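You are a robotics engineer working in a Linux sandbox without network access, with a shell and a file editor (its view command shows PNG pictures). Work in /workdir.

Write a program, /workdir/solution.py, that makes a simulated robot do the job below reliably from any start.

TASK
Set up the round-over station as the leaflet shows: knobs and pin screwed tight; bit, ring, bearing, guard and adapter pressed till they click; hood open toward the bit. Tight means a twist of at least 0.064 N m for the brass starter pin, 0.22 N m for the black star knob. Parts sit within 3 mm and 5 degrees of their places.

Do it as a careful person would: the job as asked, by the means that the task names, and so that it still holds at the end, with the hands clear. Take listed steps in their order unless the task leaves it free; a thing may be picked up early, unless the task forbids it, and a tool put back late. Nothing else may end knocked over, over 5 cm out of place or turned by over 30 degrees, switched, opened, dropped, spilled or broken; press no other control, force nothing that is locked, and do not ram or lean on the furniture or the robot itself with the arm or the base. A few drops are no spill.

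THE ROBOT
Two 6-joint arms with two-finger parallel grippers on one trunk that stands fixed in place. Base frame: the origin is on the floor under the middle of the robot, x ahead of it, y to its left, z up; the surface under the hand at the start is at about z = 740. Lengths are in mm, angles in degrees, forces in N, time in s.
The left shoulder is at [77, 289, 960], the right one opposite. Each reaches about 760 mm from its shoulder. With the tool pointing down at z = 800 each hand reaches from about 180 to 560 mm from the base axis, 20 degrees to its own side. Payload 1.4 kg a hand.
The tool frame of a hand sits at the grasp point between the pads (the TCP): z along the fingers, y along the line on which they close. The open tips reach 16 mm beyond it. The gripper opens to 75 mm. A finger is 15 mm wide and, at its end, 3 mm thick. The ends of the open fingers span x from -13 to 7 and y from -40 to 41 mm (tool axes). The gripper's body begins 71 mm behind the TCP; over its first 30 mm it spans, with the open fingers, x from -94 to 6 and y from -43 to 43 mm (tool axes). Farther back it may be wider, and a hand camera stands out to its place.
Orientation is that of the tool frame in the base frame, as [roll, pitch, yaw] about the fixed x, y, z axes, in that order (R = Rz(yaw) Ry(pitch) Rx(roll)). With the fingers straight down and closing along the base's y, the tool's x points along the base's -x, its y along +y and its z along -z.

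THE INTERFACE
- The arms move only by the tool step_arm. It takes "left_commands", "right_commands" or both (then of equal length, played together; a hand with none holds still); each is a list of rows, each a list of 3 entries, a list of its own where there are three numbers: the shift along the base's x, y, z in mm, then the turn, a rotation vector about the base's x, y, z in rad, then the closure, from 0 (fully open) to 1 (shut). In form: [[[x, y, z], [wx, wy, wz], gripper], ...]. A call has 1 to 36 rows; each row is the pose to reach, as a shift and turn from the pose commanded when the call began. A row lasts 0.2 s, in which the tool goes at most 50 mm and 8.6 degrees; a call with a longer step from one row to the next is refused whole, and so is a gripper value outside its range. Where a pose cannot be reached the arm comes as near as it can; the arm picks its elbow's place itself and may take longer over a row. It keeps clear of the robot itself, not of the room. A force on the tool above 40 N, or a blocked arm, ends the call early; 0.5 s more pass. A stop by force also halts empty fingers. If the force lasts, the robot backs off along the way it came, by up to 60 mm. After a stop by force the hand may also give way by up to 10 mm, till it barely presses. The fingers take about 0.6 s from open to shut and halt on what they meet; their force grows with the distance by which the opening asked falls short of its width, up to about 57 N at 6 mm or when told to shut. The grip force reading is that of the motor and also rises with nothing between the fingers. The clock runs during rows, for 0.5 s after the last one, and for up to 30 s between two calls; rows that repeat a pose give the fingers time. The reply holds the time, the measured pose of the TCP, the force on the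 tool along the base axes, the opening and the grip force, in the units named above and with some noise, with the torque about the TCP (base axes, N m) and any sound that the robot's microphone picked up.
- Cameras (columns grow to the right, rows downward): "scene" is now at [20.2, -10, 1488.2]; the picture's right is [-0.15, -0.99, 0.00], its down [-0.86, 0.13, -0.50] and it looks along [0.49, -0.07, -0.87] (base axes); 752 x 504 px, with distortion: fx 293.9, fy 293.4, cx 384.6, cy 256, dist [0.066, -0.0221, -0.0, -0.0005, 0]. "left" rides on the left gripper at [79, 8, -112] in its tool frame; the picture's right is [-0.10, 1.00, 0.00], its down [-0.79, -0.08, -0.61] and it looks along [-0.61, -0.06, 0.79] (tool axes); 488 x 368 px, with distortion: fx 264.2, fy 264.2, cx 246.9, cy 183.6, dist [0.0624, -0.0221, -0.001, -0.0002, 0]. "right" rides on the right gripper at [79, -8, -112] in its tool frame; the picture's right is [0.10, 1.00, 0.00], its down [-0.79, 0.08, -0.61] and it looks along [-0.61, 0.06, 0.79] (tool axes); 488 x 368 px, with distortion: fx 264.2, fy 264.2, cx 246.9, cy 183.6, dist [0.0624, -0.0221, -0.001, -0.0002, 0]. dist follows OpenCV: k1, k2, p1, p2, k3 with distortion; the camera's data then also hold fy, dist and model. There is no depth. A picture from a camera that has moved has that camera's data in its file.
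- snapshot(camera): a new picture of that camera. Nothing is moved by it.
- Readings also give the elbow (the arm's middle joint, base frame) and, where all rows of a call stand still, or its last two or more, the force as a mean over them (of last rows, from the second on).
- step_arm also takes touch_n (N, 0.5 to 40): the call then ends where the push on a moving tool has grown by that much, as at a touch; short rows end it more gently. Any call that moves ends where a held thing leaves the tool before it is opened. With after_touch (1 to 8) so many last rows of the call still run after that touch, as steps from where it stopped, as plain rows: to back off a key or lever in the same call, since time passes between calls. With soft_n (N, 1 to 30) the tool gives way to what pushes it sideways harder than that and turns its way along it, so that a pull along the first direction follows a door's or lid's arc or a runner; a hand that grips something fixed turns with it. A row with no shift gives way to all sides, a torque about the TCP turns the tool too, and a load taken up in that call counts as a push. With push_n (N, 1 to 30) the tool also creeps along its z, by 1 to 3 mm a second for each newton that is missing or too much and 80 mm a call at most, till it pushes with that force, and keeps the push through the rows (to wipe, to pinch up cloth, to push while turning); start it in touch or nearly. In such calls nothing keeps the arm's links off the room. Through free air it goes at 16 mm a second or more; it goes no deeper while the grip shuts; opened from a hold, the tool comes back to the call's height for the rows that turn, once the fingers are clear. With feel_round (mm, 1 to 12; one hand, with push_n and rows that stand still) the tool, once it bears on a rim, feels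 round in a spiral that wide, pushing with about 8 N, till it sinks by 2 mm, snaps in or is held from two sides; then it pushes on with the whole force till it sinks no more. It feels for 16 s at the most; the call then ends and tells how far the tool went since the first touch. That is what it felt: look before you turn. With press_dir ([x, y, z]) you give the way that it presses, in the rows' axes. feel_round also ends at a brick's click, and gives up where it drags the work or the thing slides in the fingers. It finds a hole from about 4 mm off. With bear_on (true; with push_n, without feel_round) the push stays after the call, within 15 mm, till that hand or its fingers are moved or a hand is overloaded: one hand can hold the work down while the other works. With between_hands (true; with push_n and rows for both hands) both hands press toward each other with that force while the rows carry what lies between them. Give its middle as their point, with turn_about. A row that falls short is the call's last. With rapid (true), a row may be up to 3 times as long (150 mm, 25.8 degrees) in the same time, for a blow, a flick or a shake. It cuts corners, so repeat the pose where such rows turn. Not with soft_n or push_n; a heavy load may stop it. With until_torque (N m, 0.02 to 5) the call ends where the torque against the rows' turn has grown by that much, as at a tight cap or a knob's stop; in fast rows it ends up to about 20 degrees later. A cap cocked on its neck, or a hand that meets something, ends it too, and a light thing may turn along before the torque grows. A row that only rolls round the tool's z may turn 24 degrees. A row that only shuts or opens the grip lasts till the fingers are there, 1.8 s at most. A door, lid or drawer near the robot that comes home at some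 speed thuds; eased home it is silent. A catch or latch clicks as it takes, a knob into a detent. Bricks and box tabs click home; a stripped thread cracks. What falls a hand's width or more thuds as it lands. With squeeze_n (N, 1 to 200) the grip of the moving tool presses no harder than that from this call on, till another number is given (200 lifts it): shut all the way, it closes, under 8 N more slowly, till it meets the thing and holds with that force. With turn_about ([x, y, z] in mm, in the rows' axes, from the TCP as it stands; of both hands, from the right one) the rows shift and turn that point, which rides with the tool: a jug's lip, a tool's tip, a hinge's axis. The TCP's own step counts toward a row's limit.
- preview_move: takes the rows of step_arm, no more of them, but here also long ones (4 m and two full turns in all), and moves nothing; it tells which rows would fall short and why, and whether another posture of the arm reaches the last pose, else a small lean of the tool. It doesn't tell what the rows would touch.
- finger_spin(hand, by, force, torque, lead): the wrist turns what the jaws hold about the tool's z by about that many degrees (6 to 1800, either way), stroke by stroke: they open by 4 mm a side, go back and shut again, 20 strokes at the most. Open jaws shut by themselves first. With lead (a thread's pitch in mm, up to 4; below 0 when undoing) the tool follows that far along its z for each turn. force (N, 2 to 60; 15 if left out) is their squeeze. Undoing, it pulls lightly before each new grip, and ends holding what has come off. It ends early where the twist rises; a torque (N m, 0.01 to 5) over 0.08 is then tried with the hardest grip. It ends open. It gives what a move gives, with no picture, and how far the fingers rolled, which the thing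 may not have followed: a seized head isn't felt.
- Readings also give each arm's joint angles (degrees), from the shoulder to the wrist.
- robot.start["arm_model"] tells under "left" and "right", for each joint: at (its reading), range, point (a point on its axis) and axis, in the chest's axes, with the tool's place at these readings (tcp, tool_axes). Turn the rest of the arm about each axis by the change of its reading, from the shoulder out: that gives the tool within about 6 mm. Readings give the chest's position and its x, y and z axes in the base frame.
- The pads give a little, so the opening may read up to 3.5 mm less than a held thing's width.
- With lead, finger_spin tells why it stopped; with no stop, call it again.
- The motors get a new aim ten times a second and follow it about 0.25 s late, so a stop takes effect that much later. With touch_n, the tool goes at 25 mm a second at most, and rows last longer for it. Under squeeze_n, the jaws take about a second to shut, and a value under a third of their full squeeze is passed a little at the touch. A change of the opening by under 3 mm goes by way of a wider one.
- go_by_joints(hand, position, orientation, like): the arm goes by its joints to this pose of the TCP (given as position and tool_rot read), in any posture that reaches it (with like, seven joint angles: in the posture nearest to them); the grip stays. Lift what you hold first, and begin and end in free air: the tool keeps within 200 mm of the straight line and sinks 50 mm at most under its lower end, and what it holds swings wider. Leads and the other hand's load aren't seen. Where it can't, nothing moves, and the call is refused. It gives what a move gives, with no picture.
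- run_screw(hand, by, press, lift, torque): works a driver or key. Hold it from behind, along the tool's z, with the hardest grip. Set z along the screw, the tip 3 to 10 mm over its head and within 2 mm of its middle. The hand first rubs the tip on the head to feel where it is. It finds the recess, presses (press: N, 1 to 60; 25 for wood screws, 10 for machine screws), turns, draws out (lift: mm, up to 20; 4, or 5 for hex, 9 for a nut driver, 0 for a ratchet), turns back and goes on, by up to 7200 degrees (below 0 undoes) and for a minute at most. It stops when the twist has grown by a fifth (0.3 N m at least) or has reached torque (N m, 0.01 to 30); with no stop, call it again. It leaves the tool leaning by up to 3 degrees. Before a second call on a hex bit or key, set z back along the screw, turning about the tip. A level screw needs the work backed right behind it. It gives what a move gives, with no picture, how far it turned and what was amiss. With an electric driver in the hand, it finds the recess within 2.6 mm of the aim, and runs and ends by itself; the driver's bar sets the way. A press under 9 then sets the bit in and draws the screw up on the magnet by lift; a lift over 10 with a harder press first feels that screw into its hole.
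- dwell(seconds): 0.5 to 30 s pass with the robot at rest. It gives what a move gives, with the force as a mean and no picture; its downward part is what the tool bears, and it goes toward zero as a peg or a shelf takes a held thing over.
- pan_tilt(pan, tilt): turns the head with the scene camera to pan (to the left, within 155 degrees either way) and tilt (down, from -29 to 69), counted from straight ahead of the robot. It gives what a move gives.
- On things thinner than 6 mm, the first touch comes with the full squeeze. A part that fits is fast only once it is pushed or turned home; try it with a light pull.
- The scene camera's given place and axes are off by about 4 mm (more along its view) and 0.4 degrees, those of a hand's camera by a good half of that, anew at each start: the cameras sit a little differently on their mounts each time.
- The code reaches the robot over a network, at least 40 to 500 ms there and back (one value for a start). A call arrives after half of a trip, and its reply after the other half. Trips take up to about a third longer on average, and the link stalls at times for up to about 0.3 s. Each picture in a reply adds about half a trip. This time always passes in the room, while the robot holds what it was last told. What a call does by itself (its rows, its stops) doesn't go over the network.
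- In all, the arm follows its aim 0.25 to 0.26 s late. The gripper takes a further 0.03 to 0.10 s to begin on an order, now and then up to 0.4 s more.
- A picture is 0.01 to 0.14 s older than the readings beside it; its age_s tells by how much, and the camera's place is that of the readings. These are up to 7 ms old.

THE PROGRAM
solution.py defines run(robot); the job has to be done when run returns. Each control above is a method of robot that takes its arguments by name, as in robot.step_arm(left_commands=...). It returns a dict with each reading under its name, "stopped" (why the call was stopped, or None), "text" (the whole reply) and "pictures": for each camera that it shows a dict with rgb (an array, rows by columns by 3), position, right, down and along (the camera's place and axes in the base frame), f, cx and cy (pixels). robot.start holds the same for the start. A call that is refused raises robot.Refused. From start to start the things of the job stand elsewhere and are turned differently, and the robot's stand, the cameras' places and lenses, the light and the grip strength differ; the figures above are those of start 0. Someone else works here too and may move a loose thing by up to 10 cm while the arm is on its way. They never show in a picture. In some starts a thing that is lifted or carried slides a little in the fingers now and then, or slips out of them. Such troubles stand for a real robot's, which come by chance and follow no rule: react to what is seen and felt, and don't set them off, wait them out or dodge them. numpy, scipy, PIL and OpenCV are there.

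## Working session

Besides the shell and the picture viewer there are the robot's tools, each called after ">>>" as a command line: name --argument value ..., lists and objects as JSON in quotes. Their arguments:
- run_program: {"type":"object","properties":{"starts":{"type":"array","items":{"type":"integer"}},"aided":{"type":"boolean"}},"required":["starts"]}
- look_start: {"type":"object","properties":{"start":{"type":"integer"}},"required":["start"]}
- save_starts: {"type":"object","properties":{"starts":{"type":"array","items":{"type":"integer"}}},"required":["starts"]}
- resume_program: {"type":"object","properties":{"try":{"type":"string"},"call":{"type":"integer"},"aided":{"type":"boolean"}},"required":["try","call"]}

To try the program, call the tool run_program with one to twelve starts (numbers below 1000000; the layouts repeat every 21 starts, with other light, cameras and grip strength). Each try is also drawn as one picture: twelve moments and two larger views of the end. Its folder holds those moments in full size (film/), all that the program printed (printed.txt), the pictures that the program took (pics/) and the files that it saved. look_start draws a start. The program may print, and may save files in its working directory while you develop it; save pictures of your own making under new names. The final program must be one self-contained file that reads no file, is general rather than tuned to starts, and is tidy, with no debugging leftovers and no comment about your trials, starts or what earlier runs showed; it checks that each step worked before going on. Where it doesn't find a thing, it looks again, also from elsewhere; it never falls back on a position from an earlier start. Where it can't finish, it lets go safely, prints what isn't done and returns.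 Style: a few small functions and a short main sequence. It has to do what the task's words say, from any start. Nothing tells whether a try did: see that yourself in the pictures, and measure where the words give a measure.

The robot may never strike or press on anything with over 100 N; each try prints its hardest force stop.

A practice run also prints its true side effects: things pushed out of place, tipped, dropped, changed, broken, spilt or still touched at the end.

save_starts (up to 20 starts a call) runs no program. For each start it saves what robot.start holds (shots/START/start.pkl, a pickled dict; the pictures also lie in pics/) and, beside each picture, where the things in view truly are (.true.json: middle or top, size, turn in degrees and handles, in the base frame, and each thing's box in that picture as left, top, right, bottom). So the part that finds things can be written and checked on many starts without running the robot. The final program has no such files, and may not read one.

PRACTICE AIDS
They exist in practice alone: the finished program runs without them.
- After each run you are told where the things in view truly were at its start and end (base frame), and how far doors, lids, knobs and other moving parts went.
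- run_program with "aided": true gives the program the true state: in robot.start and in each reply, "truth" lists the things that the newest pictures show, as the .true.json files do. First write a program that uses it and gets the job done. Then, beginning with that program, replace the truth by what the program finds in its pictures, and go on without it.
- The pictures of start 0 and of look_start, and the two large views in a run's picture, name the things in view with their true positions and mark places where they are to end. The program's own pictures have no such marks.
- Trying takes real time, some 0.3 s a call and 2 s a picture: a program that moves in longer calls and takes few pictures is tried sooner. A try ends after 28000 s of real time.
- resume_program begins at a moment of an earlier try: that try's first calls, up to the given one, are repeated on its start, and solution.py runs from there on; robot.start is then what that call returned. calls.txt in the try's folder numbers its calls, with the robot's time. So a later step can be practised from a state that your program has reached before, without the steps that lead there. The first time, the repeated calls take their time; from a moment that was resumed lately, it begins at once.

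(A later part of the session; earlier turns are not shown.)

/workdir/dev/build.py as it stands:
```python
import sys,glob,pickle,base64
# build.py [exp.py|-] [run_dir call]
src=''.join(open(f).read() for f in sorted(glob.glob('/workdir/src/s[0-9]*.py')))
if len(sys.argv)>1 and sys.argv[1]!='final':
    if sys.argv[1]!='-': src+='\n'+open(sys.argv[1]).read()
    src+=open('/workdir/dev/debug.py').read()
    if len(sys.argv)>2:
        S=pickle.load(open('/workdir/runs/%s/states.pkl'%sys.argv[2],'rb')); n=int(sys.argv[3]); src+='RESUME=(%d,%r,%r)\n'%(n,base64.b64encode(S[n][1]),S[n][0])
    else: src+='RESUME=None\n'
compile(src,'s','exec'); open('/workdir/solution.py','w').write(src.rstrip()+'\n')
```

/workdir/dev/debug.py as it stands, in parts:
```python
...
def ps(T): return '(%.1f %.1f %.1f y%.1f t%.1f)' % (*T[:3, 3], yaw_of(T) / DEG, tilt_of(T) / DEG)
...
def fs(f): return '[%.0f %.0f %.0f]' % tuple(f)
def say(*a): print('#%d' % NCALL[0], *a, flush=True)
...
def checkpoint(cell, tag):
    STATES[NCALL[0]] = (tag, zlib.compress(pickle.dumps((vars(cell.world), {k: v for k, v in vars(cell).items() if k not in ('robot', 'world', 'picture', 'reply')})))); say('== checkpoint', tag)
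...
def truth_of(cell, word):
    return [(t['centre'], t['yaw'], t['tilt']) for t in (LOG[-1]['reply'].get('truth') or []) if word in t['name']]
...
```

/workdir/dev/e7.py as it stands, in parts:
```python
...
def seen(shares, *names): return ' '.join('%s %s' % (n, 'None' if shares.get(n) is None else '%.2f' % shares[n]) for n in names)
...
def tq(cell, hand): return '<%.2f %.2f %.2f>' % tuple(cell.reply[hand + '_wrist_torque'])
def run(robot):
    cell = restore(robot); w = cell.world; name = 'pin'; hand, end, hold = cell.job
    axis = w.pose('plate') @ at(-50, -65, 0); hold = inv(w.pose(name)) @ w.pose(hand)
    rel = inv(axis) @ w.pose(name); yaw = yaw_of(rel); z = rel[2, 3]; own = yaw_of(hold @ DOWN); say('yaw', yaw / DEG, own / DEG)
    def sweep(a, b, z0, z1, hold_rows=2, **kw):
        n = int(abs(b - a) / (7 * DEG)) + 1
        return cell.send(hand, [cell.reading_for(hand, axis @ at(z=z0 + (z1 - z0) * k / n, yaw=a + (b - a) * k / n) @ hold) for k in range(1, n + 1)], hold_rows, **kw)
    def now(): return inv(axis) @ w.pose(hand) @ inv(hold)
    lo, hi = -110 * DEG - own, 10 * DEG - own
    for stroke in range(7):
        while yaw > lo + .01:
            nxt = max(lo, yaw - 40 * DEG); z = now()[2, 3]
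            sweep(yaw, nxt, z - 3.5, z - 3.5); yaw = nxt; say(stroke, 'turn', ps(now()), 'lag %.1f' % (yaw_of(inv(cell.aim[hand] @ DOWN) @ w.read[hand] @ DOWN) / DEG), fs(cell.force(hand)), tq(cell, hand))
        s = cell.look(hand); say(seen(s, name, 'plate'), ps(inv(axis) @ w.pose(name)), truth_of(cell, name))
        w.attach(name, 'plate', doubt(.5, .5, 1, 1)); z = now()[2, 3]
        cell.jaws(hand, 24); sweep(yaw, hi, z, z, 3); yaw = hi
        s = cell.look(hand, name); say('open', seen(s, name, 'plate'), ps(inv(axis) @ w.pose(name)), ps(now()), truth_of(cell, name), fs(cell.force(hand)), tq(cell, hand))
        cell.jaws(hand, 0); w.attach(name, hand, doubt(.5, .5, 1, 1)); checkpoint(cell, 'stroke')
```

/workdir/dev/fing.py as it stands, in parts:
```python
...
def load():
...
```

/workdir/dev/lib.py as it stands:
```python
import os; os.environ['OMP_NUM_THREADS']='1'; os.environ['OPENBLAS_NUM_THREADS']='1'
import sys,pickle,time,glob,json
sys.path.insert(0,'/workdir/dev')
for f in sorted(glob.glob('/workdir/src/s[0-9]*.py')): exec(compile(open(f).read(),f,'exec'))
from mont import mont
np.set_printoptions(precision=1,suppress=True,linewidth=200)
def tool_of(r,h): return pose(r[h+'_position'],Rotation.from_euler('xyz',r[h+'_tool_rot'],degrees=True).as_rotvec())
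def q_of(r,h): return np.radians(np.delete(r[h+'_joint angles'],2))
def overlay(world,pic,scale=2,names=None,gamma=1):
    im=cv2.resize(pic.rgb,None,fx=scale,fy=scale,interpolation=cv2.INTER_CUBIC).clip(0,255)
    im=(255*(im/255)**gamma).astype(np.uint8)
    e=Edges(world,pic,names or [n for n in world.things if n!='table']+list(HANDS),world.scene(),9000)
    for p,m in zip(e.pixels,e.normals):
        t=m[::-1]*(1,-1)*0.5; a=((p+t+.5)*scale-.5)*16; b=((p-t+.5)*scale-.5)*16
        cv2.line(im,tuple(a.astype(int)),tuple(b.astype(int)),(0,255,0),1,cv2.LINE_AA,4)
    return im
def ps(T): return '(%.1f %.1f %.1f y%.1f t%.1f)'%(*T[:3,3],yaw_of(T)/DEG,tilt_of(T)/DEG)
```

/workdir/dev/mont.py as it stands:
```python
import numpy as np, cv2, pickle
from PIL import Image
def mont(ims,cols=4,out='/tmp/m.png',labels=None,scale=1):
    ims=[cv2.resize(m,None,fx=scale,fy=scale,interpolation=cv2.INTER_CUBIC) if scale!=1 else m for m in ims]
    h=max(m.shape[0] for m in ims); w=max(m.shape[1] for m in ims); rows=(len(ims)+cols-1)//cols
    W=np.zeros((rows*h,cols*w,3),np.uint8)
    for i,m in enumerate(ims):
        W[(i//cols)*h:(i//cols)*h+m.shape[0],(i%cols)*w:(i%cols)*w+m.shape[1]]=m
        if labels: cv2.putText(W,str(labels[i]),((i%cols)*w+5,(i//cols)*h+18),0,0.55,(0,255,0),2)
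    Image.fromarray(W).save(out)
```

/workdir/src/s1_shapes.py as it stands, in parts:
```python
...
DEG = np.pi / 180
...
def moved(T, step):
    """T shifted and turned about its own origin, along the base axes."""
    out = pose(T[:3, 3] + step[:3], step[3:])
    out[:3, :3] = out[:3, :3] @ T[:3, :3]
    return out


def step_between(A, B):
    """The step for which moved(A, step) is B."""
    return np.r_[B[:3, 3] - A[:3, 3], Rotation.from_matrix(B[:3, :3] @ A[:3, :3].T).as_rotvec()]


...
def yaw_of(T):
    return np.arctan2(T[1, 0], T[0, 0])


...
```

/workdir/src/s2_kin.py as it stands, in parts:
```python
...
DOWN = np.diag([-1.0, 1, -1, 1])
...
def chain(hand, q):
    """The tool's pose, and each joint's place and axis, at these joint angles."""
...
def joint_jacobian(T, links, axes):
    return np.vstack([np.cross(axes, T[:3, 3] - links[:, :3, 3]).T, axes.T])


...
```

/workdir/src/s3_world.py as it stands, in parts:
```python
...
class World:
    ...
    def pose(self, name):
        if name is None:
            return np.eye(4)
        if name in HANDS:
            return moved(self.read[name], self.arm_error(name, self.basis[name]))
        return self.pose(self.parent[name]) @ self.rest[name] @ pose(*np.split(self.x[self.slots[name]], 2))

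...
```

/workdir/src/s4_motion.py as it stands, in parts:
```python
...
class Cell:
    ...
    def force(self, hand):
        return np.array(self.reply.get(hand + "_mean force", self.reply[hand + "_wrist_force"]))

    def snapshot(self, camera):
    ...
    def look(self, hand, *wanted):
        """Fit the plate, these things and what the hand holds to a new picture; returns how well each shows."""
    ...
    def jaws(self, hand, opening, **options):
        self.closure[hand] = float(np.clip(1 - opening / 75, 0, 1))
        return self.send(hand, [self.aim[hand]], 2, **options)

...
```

View /tmp/m.png

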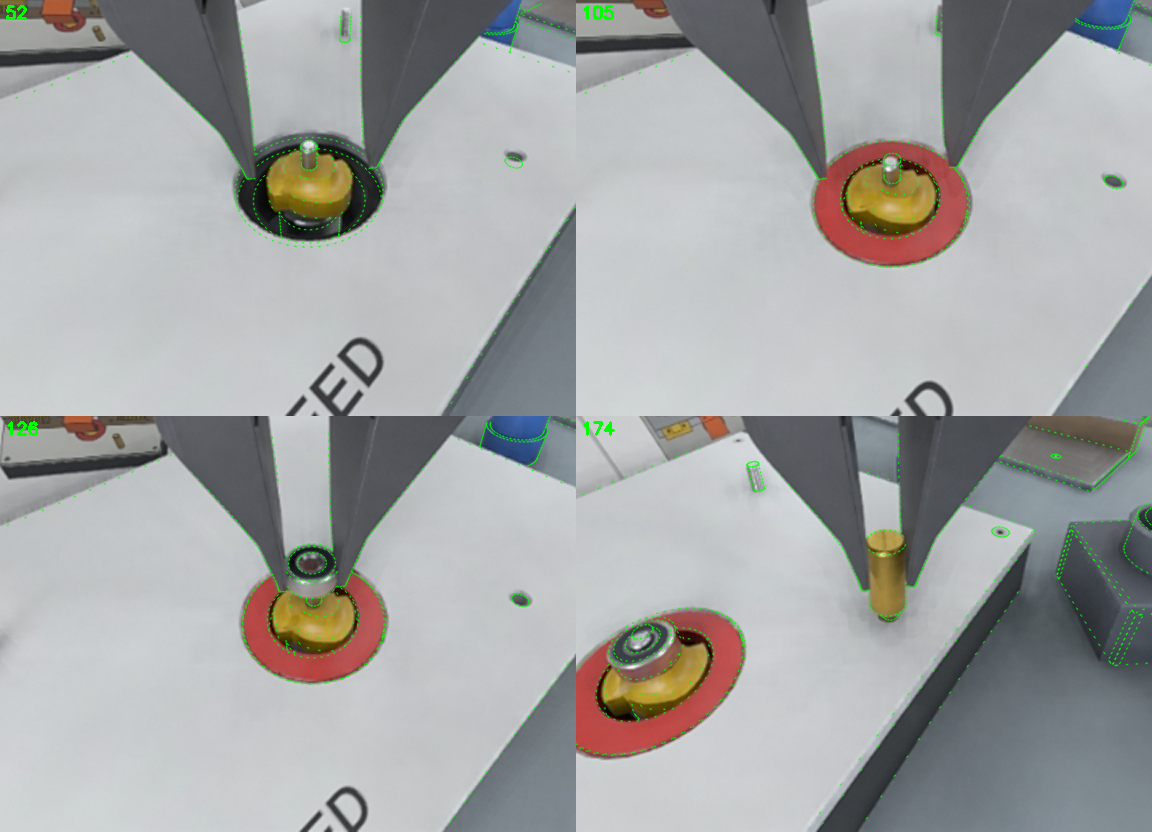

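>>> resume_program --try "010_start19" --call 174 --aided true

```text
start 19: the program ran to its end; ended at 482 s after 56 calls; force stops 0; side effects: starter pin is still touched; picture: runs/011_start19/film.png
truly, at the start (base frame, mm): aluminium fence middle [497.0, -361.0, 769.0], turned -7.0 degrees; grey dust hood middle [314.0, -195.0, 767.0], turned -54.0 degrees; yellow featherboard middle [526.0, 247.0, 786.0], turned -92.0 degrees; yellow featherboard middle [522.0, 166.0, 786.0], turned -92.0 degrees; yellow round-over bit middle [336.0, 262.0, 769.0], turned -92.0 degrees; red insert ring middle [454.0, 249.0, 769.0], turned -92.0 degrees; guide bearing middle [332.0, 166.0, 767.0], turned -92.0 degrees; brass starter pin middle [334.0, 214.0, 769.0], turned -92.0 degrees; orange bit guard middle [452.0, 169.0, 777.0], turned -92.0 degrees; blue hose adapter middle [473.0, -251.0, 762.0], turned -107.0 degrees; black star knob middle [390.0, 252.0, 786.0], turned -92.0 degrees; black star knob middle [387.0, 172.0, 786.0], turned -92.0 degrees; red slat middle [513.0, 440.0, 760.0], turned 0.0 degrees; brown slat middle [513.0, 407.0, 760.0], turned 0.0 degrees; cream slat middle [513.0, 473.0, 760.0], turned 0.0 degrees; brown slat middle [513.0, 506.0, 760.0], turned 0.0 degrees
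truly, at the end (base frame, mm): aluminium fence middle [497.0, -361.0, 769.0], turned -7.0 degrees; grey dust hood middle [314.0, -195.0, 767.0], turned -54.0 degrees; yellow featherboard middle [526.0, 247.0, 786.0], turned -92.0 degrees; yellow featherboard middle [522.0, 166.0, 786.0], turned -92.0 degrees; yellow round-over bit middle [440.0, -30.0, 771.0], turned -89.0 degrees; red insert ring middle [440.0, -30.0, 776.0], turned -126.0 degrees; guide bearing middle [440.0, -30.0, 791.0], turned -140.0 degrees; brass starter pin middle [390.0, -95.0, 795.0], turned -176.0 degrees; orange bit guard middle [452.0, 169.0, 777.0], turned -92.0 degrees; blue hose adapter middle [473.0, -251.0, 762.0], turned -107.0 degrees; leaflet middle [706.0, -65.0, 873.0], turned -90.0 degrees; drilled bit holder middle [430.0, 210.0, 763.0], turned -92.0 degrees
 [([390.0, -95.0, 797.0], 56.0, 0)] [0 -0 0] <-0.03 0.01 -0.02>
#190 == checkpoint stroke
#191 2 turn (1.1 -0.2 5.5 y-17.2 t0.4) lag 0.7 [0 1 6] <-0.26 -0.02 0.03>
#192 2 turn (1.6 -1.3 5.5 y-56.9 t0.6) lag 1.0 [-1 2 4] <-0.22 0.08 0.05>
#193 2 turn (0.3 -2.7 5.5 y-97.1 t0.6) lag 0.7 [-1 2 2] <0.05 0.28 0.01>
#194 pin 0.85 plate 0.89 (0.5 -0.6 5.1 y24.7 t0.9) [([390.0, -95.0, 796.0], -63.0, 0)]
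#197 open pin 0.89 plate 0.89 (0.9 -0.2 5.5 y24.7 t0.2) (0.7 -2.6 5.4 y21.5 t0.8) [([390.0, -95.0, 796.0], -63.0, 0)] [-0 0 0] <-0.01 -0.01 -0.03>
#198 == checkpoint stroke
#199 3 turn (0.8 -0.2 4.4 y-17.3 t0.2) lag 0.7 [-1 3 4] <-0.22 -0.02 0.04>
#200 3 turn (0.4 -1.7 4.8 y-57.1 t0.6) lag 0.8 [-1 2 5] <-0.09 0.26 0.04>
#201 3 turn (1.0 -1.8 4.7 y-97.1 t0.6) lag 0.6 [-1 1 4] <0.16 0.30 0.06>
#202 pin 0.79 plate 0.91 (0.7 -1.2 4.7 y-94.2 t0.8) [([390.0, -95.0, 796.0], 177.0, 0)]
#205 open pin 0.91 plate 0.93 (1.0 -0.8 5.1 y-94.2 t0.7) (0.1 -1.6 3.4 y21.6 t0.3) [([390.0, -95.0, 796.0], 177.0, 0)] [-1 1 -0] <-0.04 0.01 -0.03>
#206 == checkpoint stroke
#207 4 turn (0.2 -0.2 3.7 y-17.1 t0.4) lag 0.8 [0 1 4] <-0.25 0.01 0.05>
#208 4 turn (0.9 -0.8 3.6 y-57.3 t0.5) lag 0.6 [-2 3 4] <-0.13 0.23 0.07>
#209 4 turn (0.7 -1.9 3.7 y-96.9 t0.6) lag 0.9 [-1 2 4] <0.14 0.28 0.04>
#210 pin 0.94 plate 0.89 (0.1 -1.2 4.4 y147.2 t0.8) [([390.0, -95.0, 796.0], 59.0, 0)]
#213 open pin 0.87 plate 0.94 (0.3 -0.7 4.8 y147.2 t1.3) (0.4 -2.0 4.9 y21.4 t0.7) [([390.0, -95.0, 796.0], 59.0, 0)] [-2 2 0] <-0.02 0.00 -0.06>
#214 == checkpoint stroke
#215 5 turn (0.4 -0.2 4.7 y-17.2 t0.4) lag 0.7 [1 -0 8] <-0.14 0.04 0.04>
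#216 5 turn (0.8 -0.9 4.7 y-56.9 t0.5) lag 1.0 [-2 3 4] <-0.14 0.14 0.08>
#217 5 turn (1.1 -1.8 4.5 y-96.9 t0.6) lag 0.8 [-1 2 3] <0.10 0.26 0.06>
#218 pin 0.69 plate 0.91 (0.5 -0.1 4.1 y28.7 t1.2) [([390.0, -95.0, 795.0], -58.0, 0)]
#221 open pin 0.93 plate 0.95 (0.9 -0.1 4.6 y28.7 t0.5) (0.1 -2.1 6.0 y21.4 t0.5) [([390.0, -95.0, 795.0], -58.0, 0)] [-2 3 0] <-0.01 -0.01 -0.01>
#222 == checkpoint stroke
#223 6 turn (0.0 -0.2 5.9 y-17.3 t0.4) lag 0.6 [1 -0 7] <-0.18 0.04 0.05>
#224 6 turn (1.1 -0.8 5.9 y-57.2 t0.6) lag 0.7 [-1 2 3] <-0.28 0.04 0.01>
#225 6 turn (0.8 -2.0 5.6 y-97.0 t0.8) lag 0.7 [-1 2 3] <0.04 0.29 0.02>
#226 pin 0.83 plate 0.89 (0.8 -1.1 3.7 y-89.8 t1.5) [([390.0, -95.0, 795.0], -176.0, 0)]
#229 open pin 0.89 plate 0.93 (1.1 -0.8 4.1 y-89.8 t1.1) (1.0 -1.7 6.7 y21.6 t0.5) [([390.0, -95.0, 795.0], -176.0, 0)] [-2 2 0] <-0.03 -0.02 -0.04>
#230 == checkpoint stroke
```

```bash
cd /workdir/dev; (head -3; tail -2) < ../runs/011_start19/calls.txt; tail -2 ../runs/011_start19/calls.txt; python3 - <<'E'
s=open('/workdir/dev/e7.py').read()
s=s[:s.index('    for stroke in range(7)')]+'''    yaw = hi
    for stroke in range(16):
        z = 3.4 - stroke / 3
        stop = sweep(yaw, lo, z - 3.5, z - 3.5, until_torque=.06); yaw = yaw_of(now()); say(stroke, 'turn', ps(now()), fs(cell.force(hand)), tq(cell, hand))
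        if stop: break
        cell.jaws(hand, 24); sweep(yaw, hi, z, z, 3); yaw = hi; cell.jaws(hand, 0)
    checkpoint(cell, 'stop'); s = cell.look(hand); say(seen(s, name, 'plate'), ps(inv(axis) @ w.pose(name)), truth_of(cell, name))
    for k in range(22):
        sweep(yaw, yaw - 3 * DEG, z - 2, z - 2); yaw -= 3 * DEG; say(k, 'more', ps(now()), 'lag %.1f' % (yaw_of(inv(cell.aim[hand] @ DOWN) @ w.read[hand] @ DOWN) / DEG), fs(cell.force(hand)), tq(cell, hand))
        if k % 3 == 2: cell.snapshot(hand); say(truth_of(cell, name))
'''
s=s.replace("    def now()","    hold = cell.job[2]; own = yaw_of(hold @ DOWN)\n    def now()")
open('/workdir/dev/e7.py','w').write(s)
E
python3 build.py e7.py 011_start19 230
```

```text
1 2.2 s step_arm
2 6.8 s step_arm
3 8.2 s pan_tilt
229 479.7 s snapshot
230 482.0 s step_arm
229 479.7 s snapshot
230 482.0 s step_arm
```

>>> resume_program --try "011_start19" --call 230 --aided true

```text
start 19: the program ran to its end; ended at 708 s after 76 calls; force stops 0; side effects: starter pin is still touched; picture: runs/012_start19/film.png
truly, at the start (base frame, mm): aluminium fence middle [497.0, -361.0, 769.0], turned -7.0 degrees; grey dust hood middle [314.0, -195.0, 767.0], turned -54.0 degrees; yellow featherboard middle [526.0, 247.0, 786.0], turned -92.0 degrees; yellow featherboard middle [522.0, 166.0, 786.0], turned -92.0 degrees; yellow round-over bit middle [336.0, 262.0, 769.0], turned -92.0 degrees; red insert ring middle [454.0, 249.0, 769.0], turned -92.0 degrees; guide bearing middle [332.0, 166.0, 767.0], turned -92.0 degrees; brass starter pin middle [334.0, 214.0, 769.0], turned -92.0 degrees; orange bit guard middle [452.0, 169.0, 777.0], turned -92.0 degrees; blue hose adapter middle [473.0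, -251.0, 762.0], turned -107.0 degrees; black star knob middle [390.0, 252.0, 786.0], turned -92.0 degrees; black star knob middle [387.0, 172.0, 786.0], turned -92.0 degrees; red slat middle [513.0, 440.0, 760.0], turned 0.0 degrees; brown slat middle [513.0, 407.0, 760.0], turned 0.0 degrees; cream slat middle [513.0, 473.0, 760.0], turned 0.0 degrees; brown slat middle [513.0, 506.0, 760.0], turned 0.0 degrees
truly, at the end (base frame, mm): aluminium fence middle [497.0, -361.0, 769.0], turned -7.0 degrees; grey dust hood middle [314.0, -195.0, 767.0], turned -54.0 degrees; yellow featherboard middle [526.0, 247.0, 786.0], turned -92.0 degrees; yellow round-over bit middle [440.0, -30.0, 771.0], turned -89.0 degrees; red insert ring middle [440.0, -30.0, 776.0], turned -126.0 degrees; guide bearing middle [440.0, -30.0, 791.0], turned -140.0 degrees; brass starter pin middle [390.0, -95.0, 791.0], turned -126.0 degrees; orange bit guard middle [452.0, 169.0, 777.0], turned -92.0 degrees; blue hose adapter middle [473.0, -251.0, 762.0], turned -107.0 degrees; leaflet middle [706.0, -65.0, 873.0], turned -90.0 degrees; drilled bit holder middle [430.0, 210.0, 763.0], turned -92.0 degrees
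2.2 y-97.2 t0.9) [-1 1 5] <0.09 0.24 0.04>
#264 8 turn (0.6 -1.9 2.1 y-97.3 t0.8) [-1 2 4] <0.01 0.23 0.00>
#268 9 turn (0.8 -1.6 1.9 y-97.0 t0.9) [-1 2 4] <0.00 0.21 0.03>
#272 10 turn (0.9 -1.7 1.6 y-97.1 t0.5) [-2 3 4] <-0.21 -0.02 0.05>
#276     step_arm stopped stopped in row 12 (left hand): the torque grew by the amount asked; the commanded pose is now the measured one
#276 11 turn (0.7 -0.7 2.5 y-47.2 t0.6) [1 -1 2] <-0.06 -0.05 -0.10>
#276 == checkpoint stop
#277 pin 0.68 plate 0.88 (0.7 -1.4 -0.8 y-158.0 t1.0) [([390.0, -95.0, 791.0], -112.0, 0)]
#278 0 more (0.4 -0.4 1.4 y-47.2 t0.2) lag 2.9 [-3 3 5] <-0.16 -0.13 0.12>
#279 1 more (0.6 -0.4 1.7 y-50.0 t0.4) lag 3.0 [0 0 8] <0.00 0.12 0.13>
#280 2 more (0.7 -0.5 1.6 y-52.9 t0.4) lag 3.1 [0 -0 8] <-0.18 -0.06 0.15>
#281 [([390.0, -95.0, 791.0], -118.0, 0)]
#282 3 more (0.8 -0.5 1.6 y-55.8 t0.5) lag 3.2 [0 0 8] <0.02 0.12 0.16>
#283 4 more (0.3 -0.9 1.7 y-58.7 t0.5) lag 3.3 [0 1 8] <0.01 0.16 0.13>
#284 5 more (0.6 -0.6 1.7 y-61.8 t0.4) lag 3.2 [-0 0 8] <0.04 0.17 0.20>
#285 [([390.0, -95.0, 791.0], -126.0, 0)]
#286 6 more (-0.0 -1.5 1.5 y-63.6 t0.4) lag 4.4 [-0 1 7] <-0.15 -0.01 0.34>
#287 7 more (-0.2 -1.9 1.4 y-66.6 t0.5) lag 4.4 [-1 1 6] <-0.09 0.03 0.34>
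#288 8 more (0.8 -1.7 1.2 y-70.2 t0.6) lag 3.8 [-2 3 4] <-0.02 0.12 0.28>
#289 [([390.0, -95.0, 791.0], -126.0, 0)]
#290 9 more (0.8 -2.0 1.2 y-73.1 t0.8) lag 3.9 [-2 2 5] <-0.09 0.11 0.25>
#291 10 more (0.5 -2.4 1.2 y-76.6 t0.7) lag 3.4 [-2 2 5] <-0.04 0.00 0.21>
#292 11 more (0.7 -2.3 1.6 y-79.4 t0.9) lag 3.5 [-2 1 4] <-0.05 0.12 0.23>
#293 [([390.0, -95.0, 791.0], -126.0, 0)]
#294 12 more (0.5 -2.6 1.7 y-82.0 t0.9) lag 3.9 [0 -0 8] <-0.04 0.16 0.28>
#295 13 more (-0.1 -3.4 1.3 y-84.9 t0.7) lag 4.0 [-2 2 4] <-0.02 0.12 0.30>
#296 14 more (1.1 -2.9 1.4 y-87.5 t0.9) lag 4.4 [-2 1 5] <-0.04 0.13 0.35>
#297 [([390.0, -95.0, 791.0], -126.0, 0)]
#298 15 more (0.6 -3.4 1.3 y-90.5 t0.7) lag 4.4 [-2 2 4] <0.00 0.09 0.36>
#299 16 more (0.2 -3.8 1.5 y-93.8 t1.0) lag 4.2 [1 -2 8] <-0.08 0.13 0.31>
#300 17 more (0.3 -3.8 1.4 y-97.5 t1.0) lag 3.5 [-0 1 6] <-0.10 0.08 0.21>
#301 [([390.0, -95.0, 791.0], -126.0, 0)]
#302 18 more (-0.2 -4.0 1.5 y-100.3 t1.1) lag 3.6 [-0 -1 7] <0.07 0.27 0.25>
#303 19 more (-0.1 -3.9 1.1 y-102.6 t0.9) lag 4.3 [-2 1 4] <0.03 0.10 0.34>
#304 20 more (-0.3 -4.2 1.2 y-105.6 t1.0) lag 4.3 [0 -1 6] <-0.09 0.14 0.36>
#305 [([390.0, -95.0, 791.0], -126.0, 0)]
#306 21 more (-0.3 -4.0 1.5 y-108.3 t1.1) lag 4.6 [0 -1 6] <0.03 0.19 0.42>
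```

```bash
cd /workdir; cat runs/012_start19/printed.txt | cut -c1-170 | head -50
```

```text
#231 yaw -89.61371195413908 99.16517682618088
#232 0 turn (0.8 -0.3 6.1 y-97.1 t0.4) [-2 3 6] <0.06 0.17 0.01>
#236 1 turn (0.4 -1.7 3.9 y-97.2 t0.7) [-1 2 4] <0.03 0.21 0.01>
#240 2 turn (-0.0 -2.0 4.2 y-97.3 t0.6) [-0 1 6] <-0.05 0.22 0.04>
#244 3 turn (0.5 -1.1 0.1 y-97.5 t0.3) [-2 3 0] <-0.08 0.00 0.04>
#248 4 turn (1.3 -1.2 3.3 y-97.2 t0.7) [-1 1 6] <-0.08 0.05 0.03>
#252 5 turn (0.7 -1.8 3.2 y-97.2 t0.9) [-1 2 5] <0.14 0.23 0.00>
#256 6 turn (0.6 -2.6 2.7 y-97.0 t0.9) [-1 1 5] <0.11 0.23 0.02>
#260 7 turn (0.3 -2.5 2.2 y-97.2 t0.9) [-1 1 5] <0.09 0.24 0.04>
#264 8 turn (0.6 -1.9 2.1 y-97.3 t0.8) [-1 2 4] <0.01 0.23 0.00>
#268 9 turn (0.8 -1.6 1.9 y-97.0 t0.9) [-1 2 4] <0.00 0.21 0.03>
#272 10 turn (0.9 -1.7 1.6 y-97.1 t0.5) [-2 3 4] <-0.21 -0.02 0.05>
#276     step_arm stopped stopped in row 12 (left hand): the torque grew by the amount asked; the commanded pose is now the measured one
#276 11 turn (0.7 -0.7 2.5 y-47.2 t0.6) [1 -1 2] <-0.06 -0.05 -0.10>
#276 == checkpoint stop
#277 pin 0.68 plate 0.88 (0.7 -1.4 -0.8 y-158.0 t1.0) [([390.0, -95.0, 791.0], -112.0, 0)]
#278 0 more (0.4 -0.4 1.4 y-47.2 t0.2) lag 2.9 [-3 3 5] <-0.16 -0.13 0.12>
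#279 1 more (0.6 -0.4 1.7 y-50.0 t0.4) lag 3.0 [0 0 8] <0.00 0.12 0.13>
#280 2 more (0.7 -0.5 1.6 y-52.9 t0.4) lag 3.1 [0 -0 8] <-0.18 -0.06 0.15>
#281 [([390.0, -95.0, 791.0], -118.0, 0)]
#282 3 more (0.8 -0.5 1.6 y-55.8 t0.5) lag 3.2 [0 0 8] <0.02 0.12 0.16>
#283 4 more (0.3 -0.9 1.7 y-58.7 t0.5) lag 3.3 [0 1 8] <0.01 0.16 0.13>
#284 5 more (0.6 -0.6 1.7 y-61.8 t0.4) lag 3.2 [-0 0 8] <0.04 0.17 0.20>
#285 [([390.0, -95.0, 791.0], -126.0, 0)]
#286 6 more (-0.0 -1.5 1.5 y-63.6 t0.4) lag 4.4 [-0 1 7] <-0.15 -0.01 0.34>
#287 7 more (-0.2 -1.9 1.4 y-66.6 t0.5) lag 4.4 [-1 1 6] <-0.09 0.03 0.34>
#288 8 more (0.8 -1.7 1.2 y-70.2 t0.6) lag 3.8 [-2 3 4] <-0.02 0.12 0.28>
#289 [([390.0, -95.0, 791.0], -126.0, 0)]
#290 9 more (0.8 -2.0 1.2 y-73.1 t0.8) lag 3.9 [-2 2 5] <-0.09 0.11 0.25>
#291 10 more (0.5 -2.4 1.2 y-76.6 t0.7) lag 3.4 [-2 2 5] <-0.04 0.00 0.21>
#292 11 more (0.7 -2.3 1.6 y-79.4 t0.9) lag 3.5 [-2 1 4] <-0.05 0.12 0.23>
#293 [([390.0, -95.0, 791.0], -126.0, 0)]
#294 12 more (0.5 -2.6 1.7 y-82.0 t0.9) lag 3.9 [0 -0 8] <-0.04 0.16 0.28>
#295 13 more (-0.1 -3.4 1.3 y-84.9 t0.7) lag 4.0 [-2 2 4] <-0.02 0.12 0.30>
#296 14 more (1.1 -2.9 1.4 y-87.5 t0.9) lag 4.4 [-2 1 5] <-0.04 0.13 0.35>
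#297 [([390.0, -95.0, 791.0], -126.0, 0)]
#298 15 more (0.6 -3.4 1.3 y-90.5 t0.7) lag 4.4 [-2 2 4] <0.00 0.09 0.36>
#299 16 more (0.2 -3.8 1.5 y-93.8 t1.0) lag 4.2 [1 -2 8] <-0.08 0.13 0.31>
#300 17 more (0.3 -3.8 1.4 y-97.5 t1.0) lag 3.5 [-0 1 6] <-0.10 0.08 0.21>
#301 [([390.0, -95.0, 791.0], -126.0, 0)]
#302 18 more (-0.2 -4.0 1.5 y-100.3 t1.1) lag 3.6 [-0 -1 7] <0.07 0.27 0.25>
#303 19 more (-0.1 -3.9 1.1 y-102.6 t0.9) lag 4.3 [-2 1 4] <0.03 0.10 0.34>
#304 20 more (-0.3 -4.2 1.2 y-105.6 t1.0) lag 4.3 [0 -1 6] <-0.09 0.14 0.36>
#305 [([390.0, -95.0, 791.0], -126.0, 0)]
#306 21 more (-0.3 -4.0 1.5 y-108.3 t1.1) lag 4.6 [0 -1 6] <0.03 0.19 0.42>
```

```bash
cd /workdir/dev; cat > lag.py <<'E'
from lib import *
L=pickle.load(open('/workdir/runs/%s/log.pkl'%sys.argv[1],'rb')); h=sys.argv[2]
aim=None; prev=None; R=[]
for l in L:
    r=l['reply']
    if l['call']!='step_arm' or h+'_commands' not in l['kw']: continue
    T=tool_of(r,h); q=q_of(r,h)
    if aim is None: aim=T; prev=(T,q); continue
    row=l['kw'][h+'_commands'][-1]; new=moved(aim,np.r_[row[0],row[1]]); J=joint_jacobian(*chain(h,q))
    dc=np.linalg.solve(J,step_between(aim,new)); aim=new
    lag=np.linalg.solve(J,step_between(T,aim)); dq=np.linalg.solve(J,step_between(prev[0],T)); prev=(T,q)
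    R.append((l['n'],dc/DEG,dq/DEG,lag/DEG,r[h+'_mean force'][2] if h+'_mean force' in r else 0))
    if r['stopped']: aim=T
np.set_printoptions(precision=2,formatter={'float':lambda v:'%5.2f'%v})
for n,dc,dq,lag,f in R:
    if eval(sys.argv[3]): print(n,'cmd',dc[:5],'dq',dq[:5],'lag',lag[:6],'%.0f'%f)
E
python3 lag.py 010_start19 left '21<n<33 or 160<n<171 or 54<n<64'
```

```text
22 cmd [ 0.43 -0.50  3.00 -3.16 -0.24] dq [ 0.46 -0.07  3.26 -3.21  0.11] lag [-0.11 -0.25  0.02 -0.40  0.72  0.65] -1
23 cmd [ 0.03 -0.06  0.53 -0.83 -0.19] dq [ 0.11  0.01  0.48 -0.81 -0.06] lag [-0.19 -0.32  0.07 -0.42  0.58  0.64] -1
25 cmd [-0.03  0.36  0.24 -0.79 -0.15] dq [-0.08  0.15 -0.14 -0.41  0.03] lag [-0.14 -0.11  0.44 -0.80  0.40  0.74] -0
26 cmd [ 0.01  0.24  0.42 -0.57 -0.15] dq [-0.03 -0.12  1.08 -1.07 -0.05] lag [-0.09  0.26 -0.22 -0.29  0.31  0.68] -0
27 cmd [ 0.04  0.35 -0.20  0.01 -0.11] dq [ 0.06  0.25 -0.30  0.05  0.02] lag [-0.12  0.36 -0.13 -0.32  0.18  0.64] -1
28 cmd [-0.00  0.23  0.02 -0.09 -0.13] dq [ 0.09 -0.12  0.89 -0.87  0.03] lag [-0.21  0.72 -1.00  0.46  0.02  0.54] -0
29 cmd [-0.05  0.43 -0.36  0.16 -0.13] dq [-0.05  0.89 -1.08  0.28 -0.22] lag [-0.20  0.28 -0.31  0.35  0.11  0.54] -0
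30 cmd [-0.01 -0.01  0.47 -0.29 -0.00] dq [ 0.03 -0.12  0.47 -0.14  0.10] lag [-0.25  0.39 -0.31  0.20  0.01  0.48] 1
31 cmd [-0.03  0.12  0.24 -0.31 -0.06] dq [ 0.01  0.12  0.25 -0.37  0.00] lag [-0.28  0.40 -0.32  0.26 -0.05  0.43] 0
32 cmd [-0.03  0.14  0.21 -0.30 -0.06] dq [-0.01 -0.02  0.28 -0.26 -0.00] lag [-0.30  0.56 -0.40  0.22 -0.11  0.39] 0
55 cmd [ 0.02  1.97  0.60 -2.58  0.72] dq [-0.03  2.02  0.72 -2.70  0.45] lag [-0.12  0.72 -0.70  0.13  1.02  0.59] 0
56 cmd [ 0.05  0.73  0.29 -0.99  0.21] dq [-0.02  0.83  0.19 -0.90  0.20] lag [-0.05  0.62 -0.60  0.05  1.03  0.55] 0
57 cmd [ 0.07  0.23  0.19 -0.46  0.09] dq [ 0.07  0.30 -0.05 -0.25 -0.00] lag [-0.04  0.55 -0.37 -0.16  1.13  0.57] 1
58 cmd [ 0.03  0.14  0.28 -0.45  0.09] dq [ 0.10  0.09  0.65 -1.01  0.33] lag [-0.11  0.60 -0.74  0.40  0.89  0.59] 1
60 cmd [ 0.05  1.29  0.63 -1.79 -0.08] dq [ 0.09  1.29  0.56 -1.64  0.10] lag [-0.15  0.60 -0.69  0.27  0.70  0.45] 1
61 cmd [-0.02  0.59  0.24 -0.83 -0.13] dq [-0.05  0.51  0.13 -0.74  0.00] lag [-0.12  0.68 -0.58  0.18  0.57  0.45] 0
62 cmd [ 0.01  0.29  0.17 -0.40 -0.12] dq [-0.05  0.24  0.27 -0.52 -0.11] lag [-0.06  0.74 -0.69  0.31  0.56  0.49] 1
63 cmd [ 0.05  0.21  0.05 -0.21 -0.06] dq [-0.01  0.08  0.09 -0.17 -0.00] lag [ 0.00  0.87 -0.73  0.28  0.50  0.52] 1
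162 cmd [-0.01  0.58  1.57 -2.27  0.04] dq [-0.08  1.13  0.46 -1.48 -0.03] lag [-0.14 -0.02  0.59 -0.66  0.59 -0.39] -0
163 cmd [ 0.02 -0.09  1.33 -1.33  0.06] dq [-0.01 -0.07  1.55 -1.35  0.07] lag [-0.11 -0.04  0.34 -0.63  0.58 -0.08] 0
164 cmd [ 0.04 -0.01  0.49 -0.67  0.01] dq [ 0.04  0.13  0.90 -1.04  0.01] lag [-0.12 -0.17 -0.08 -0.25  0.58 -0.01] -1
166 cmd [ 0.02  0.25  0.07 -0.59  0.11] dq [ 0.06  0.10 -0.12 -0.58  0.03] lag [-0.16 -0.01  0.11 -0.28  0.66  0.15] -0
167 cmd [-0.06  0.10  0.41 -0.36  0.04] dq [-0.04 -0.08  0.75 -0.77 -0.00] lag [-0.19  0.17 -0.24  0.14  0.70  0.29] -0
168 cmd [-0.03  0.20  0.07 -0.06  0.04] dq [-0.04  0.01 -0.02  0.01  0.02] lag [-0.18  0.36 -0.16  0.07  0.73  0.35] -0
169 cmd [-0.01  0.20  0.07 -0.06  0.04] dq [-0.10  0.71 -0.79  0.18 -0.01] lag [-0.08 -0.15  0.69 -0.16  0.77  0.44] -1
170 cmd [ 0.05 -0.14  0.71 -0.42  0.04] dq [ 0.07 -0.27  1.27 -1.09  0.22] lag [-0.10 -0.00  0.10  0.52  0.58  0.47] 4
```

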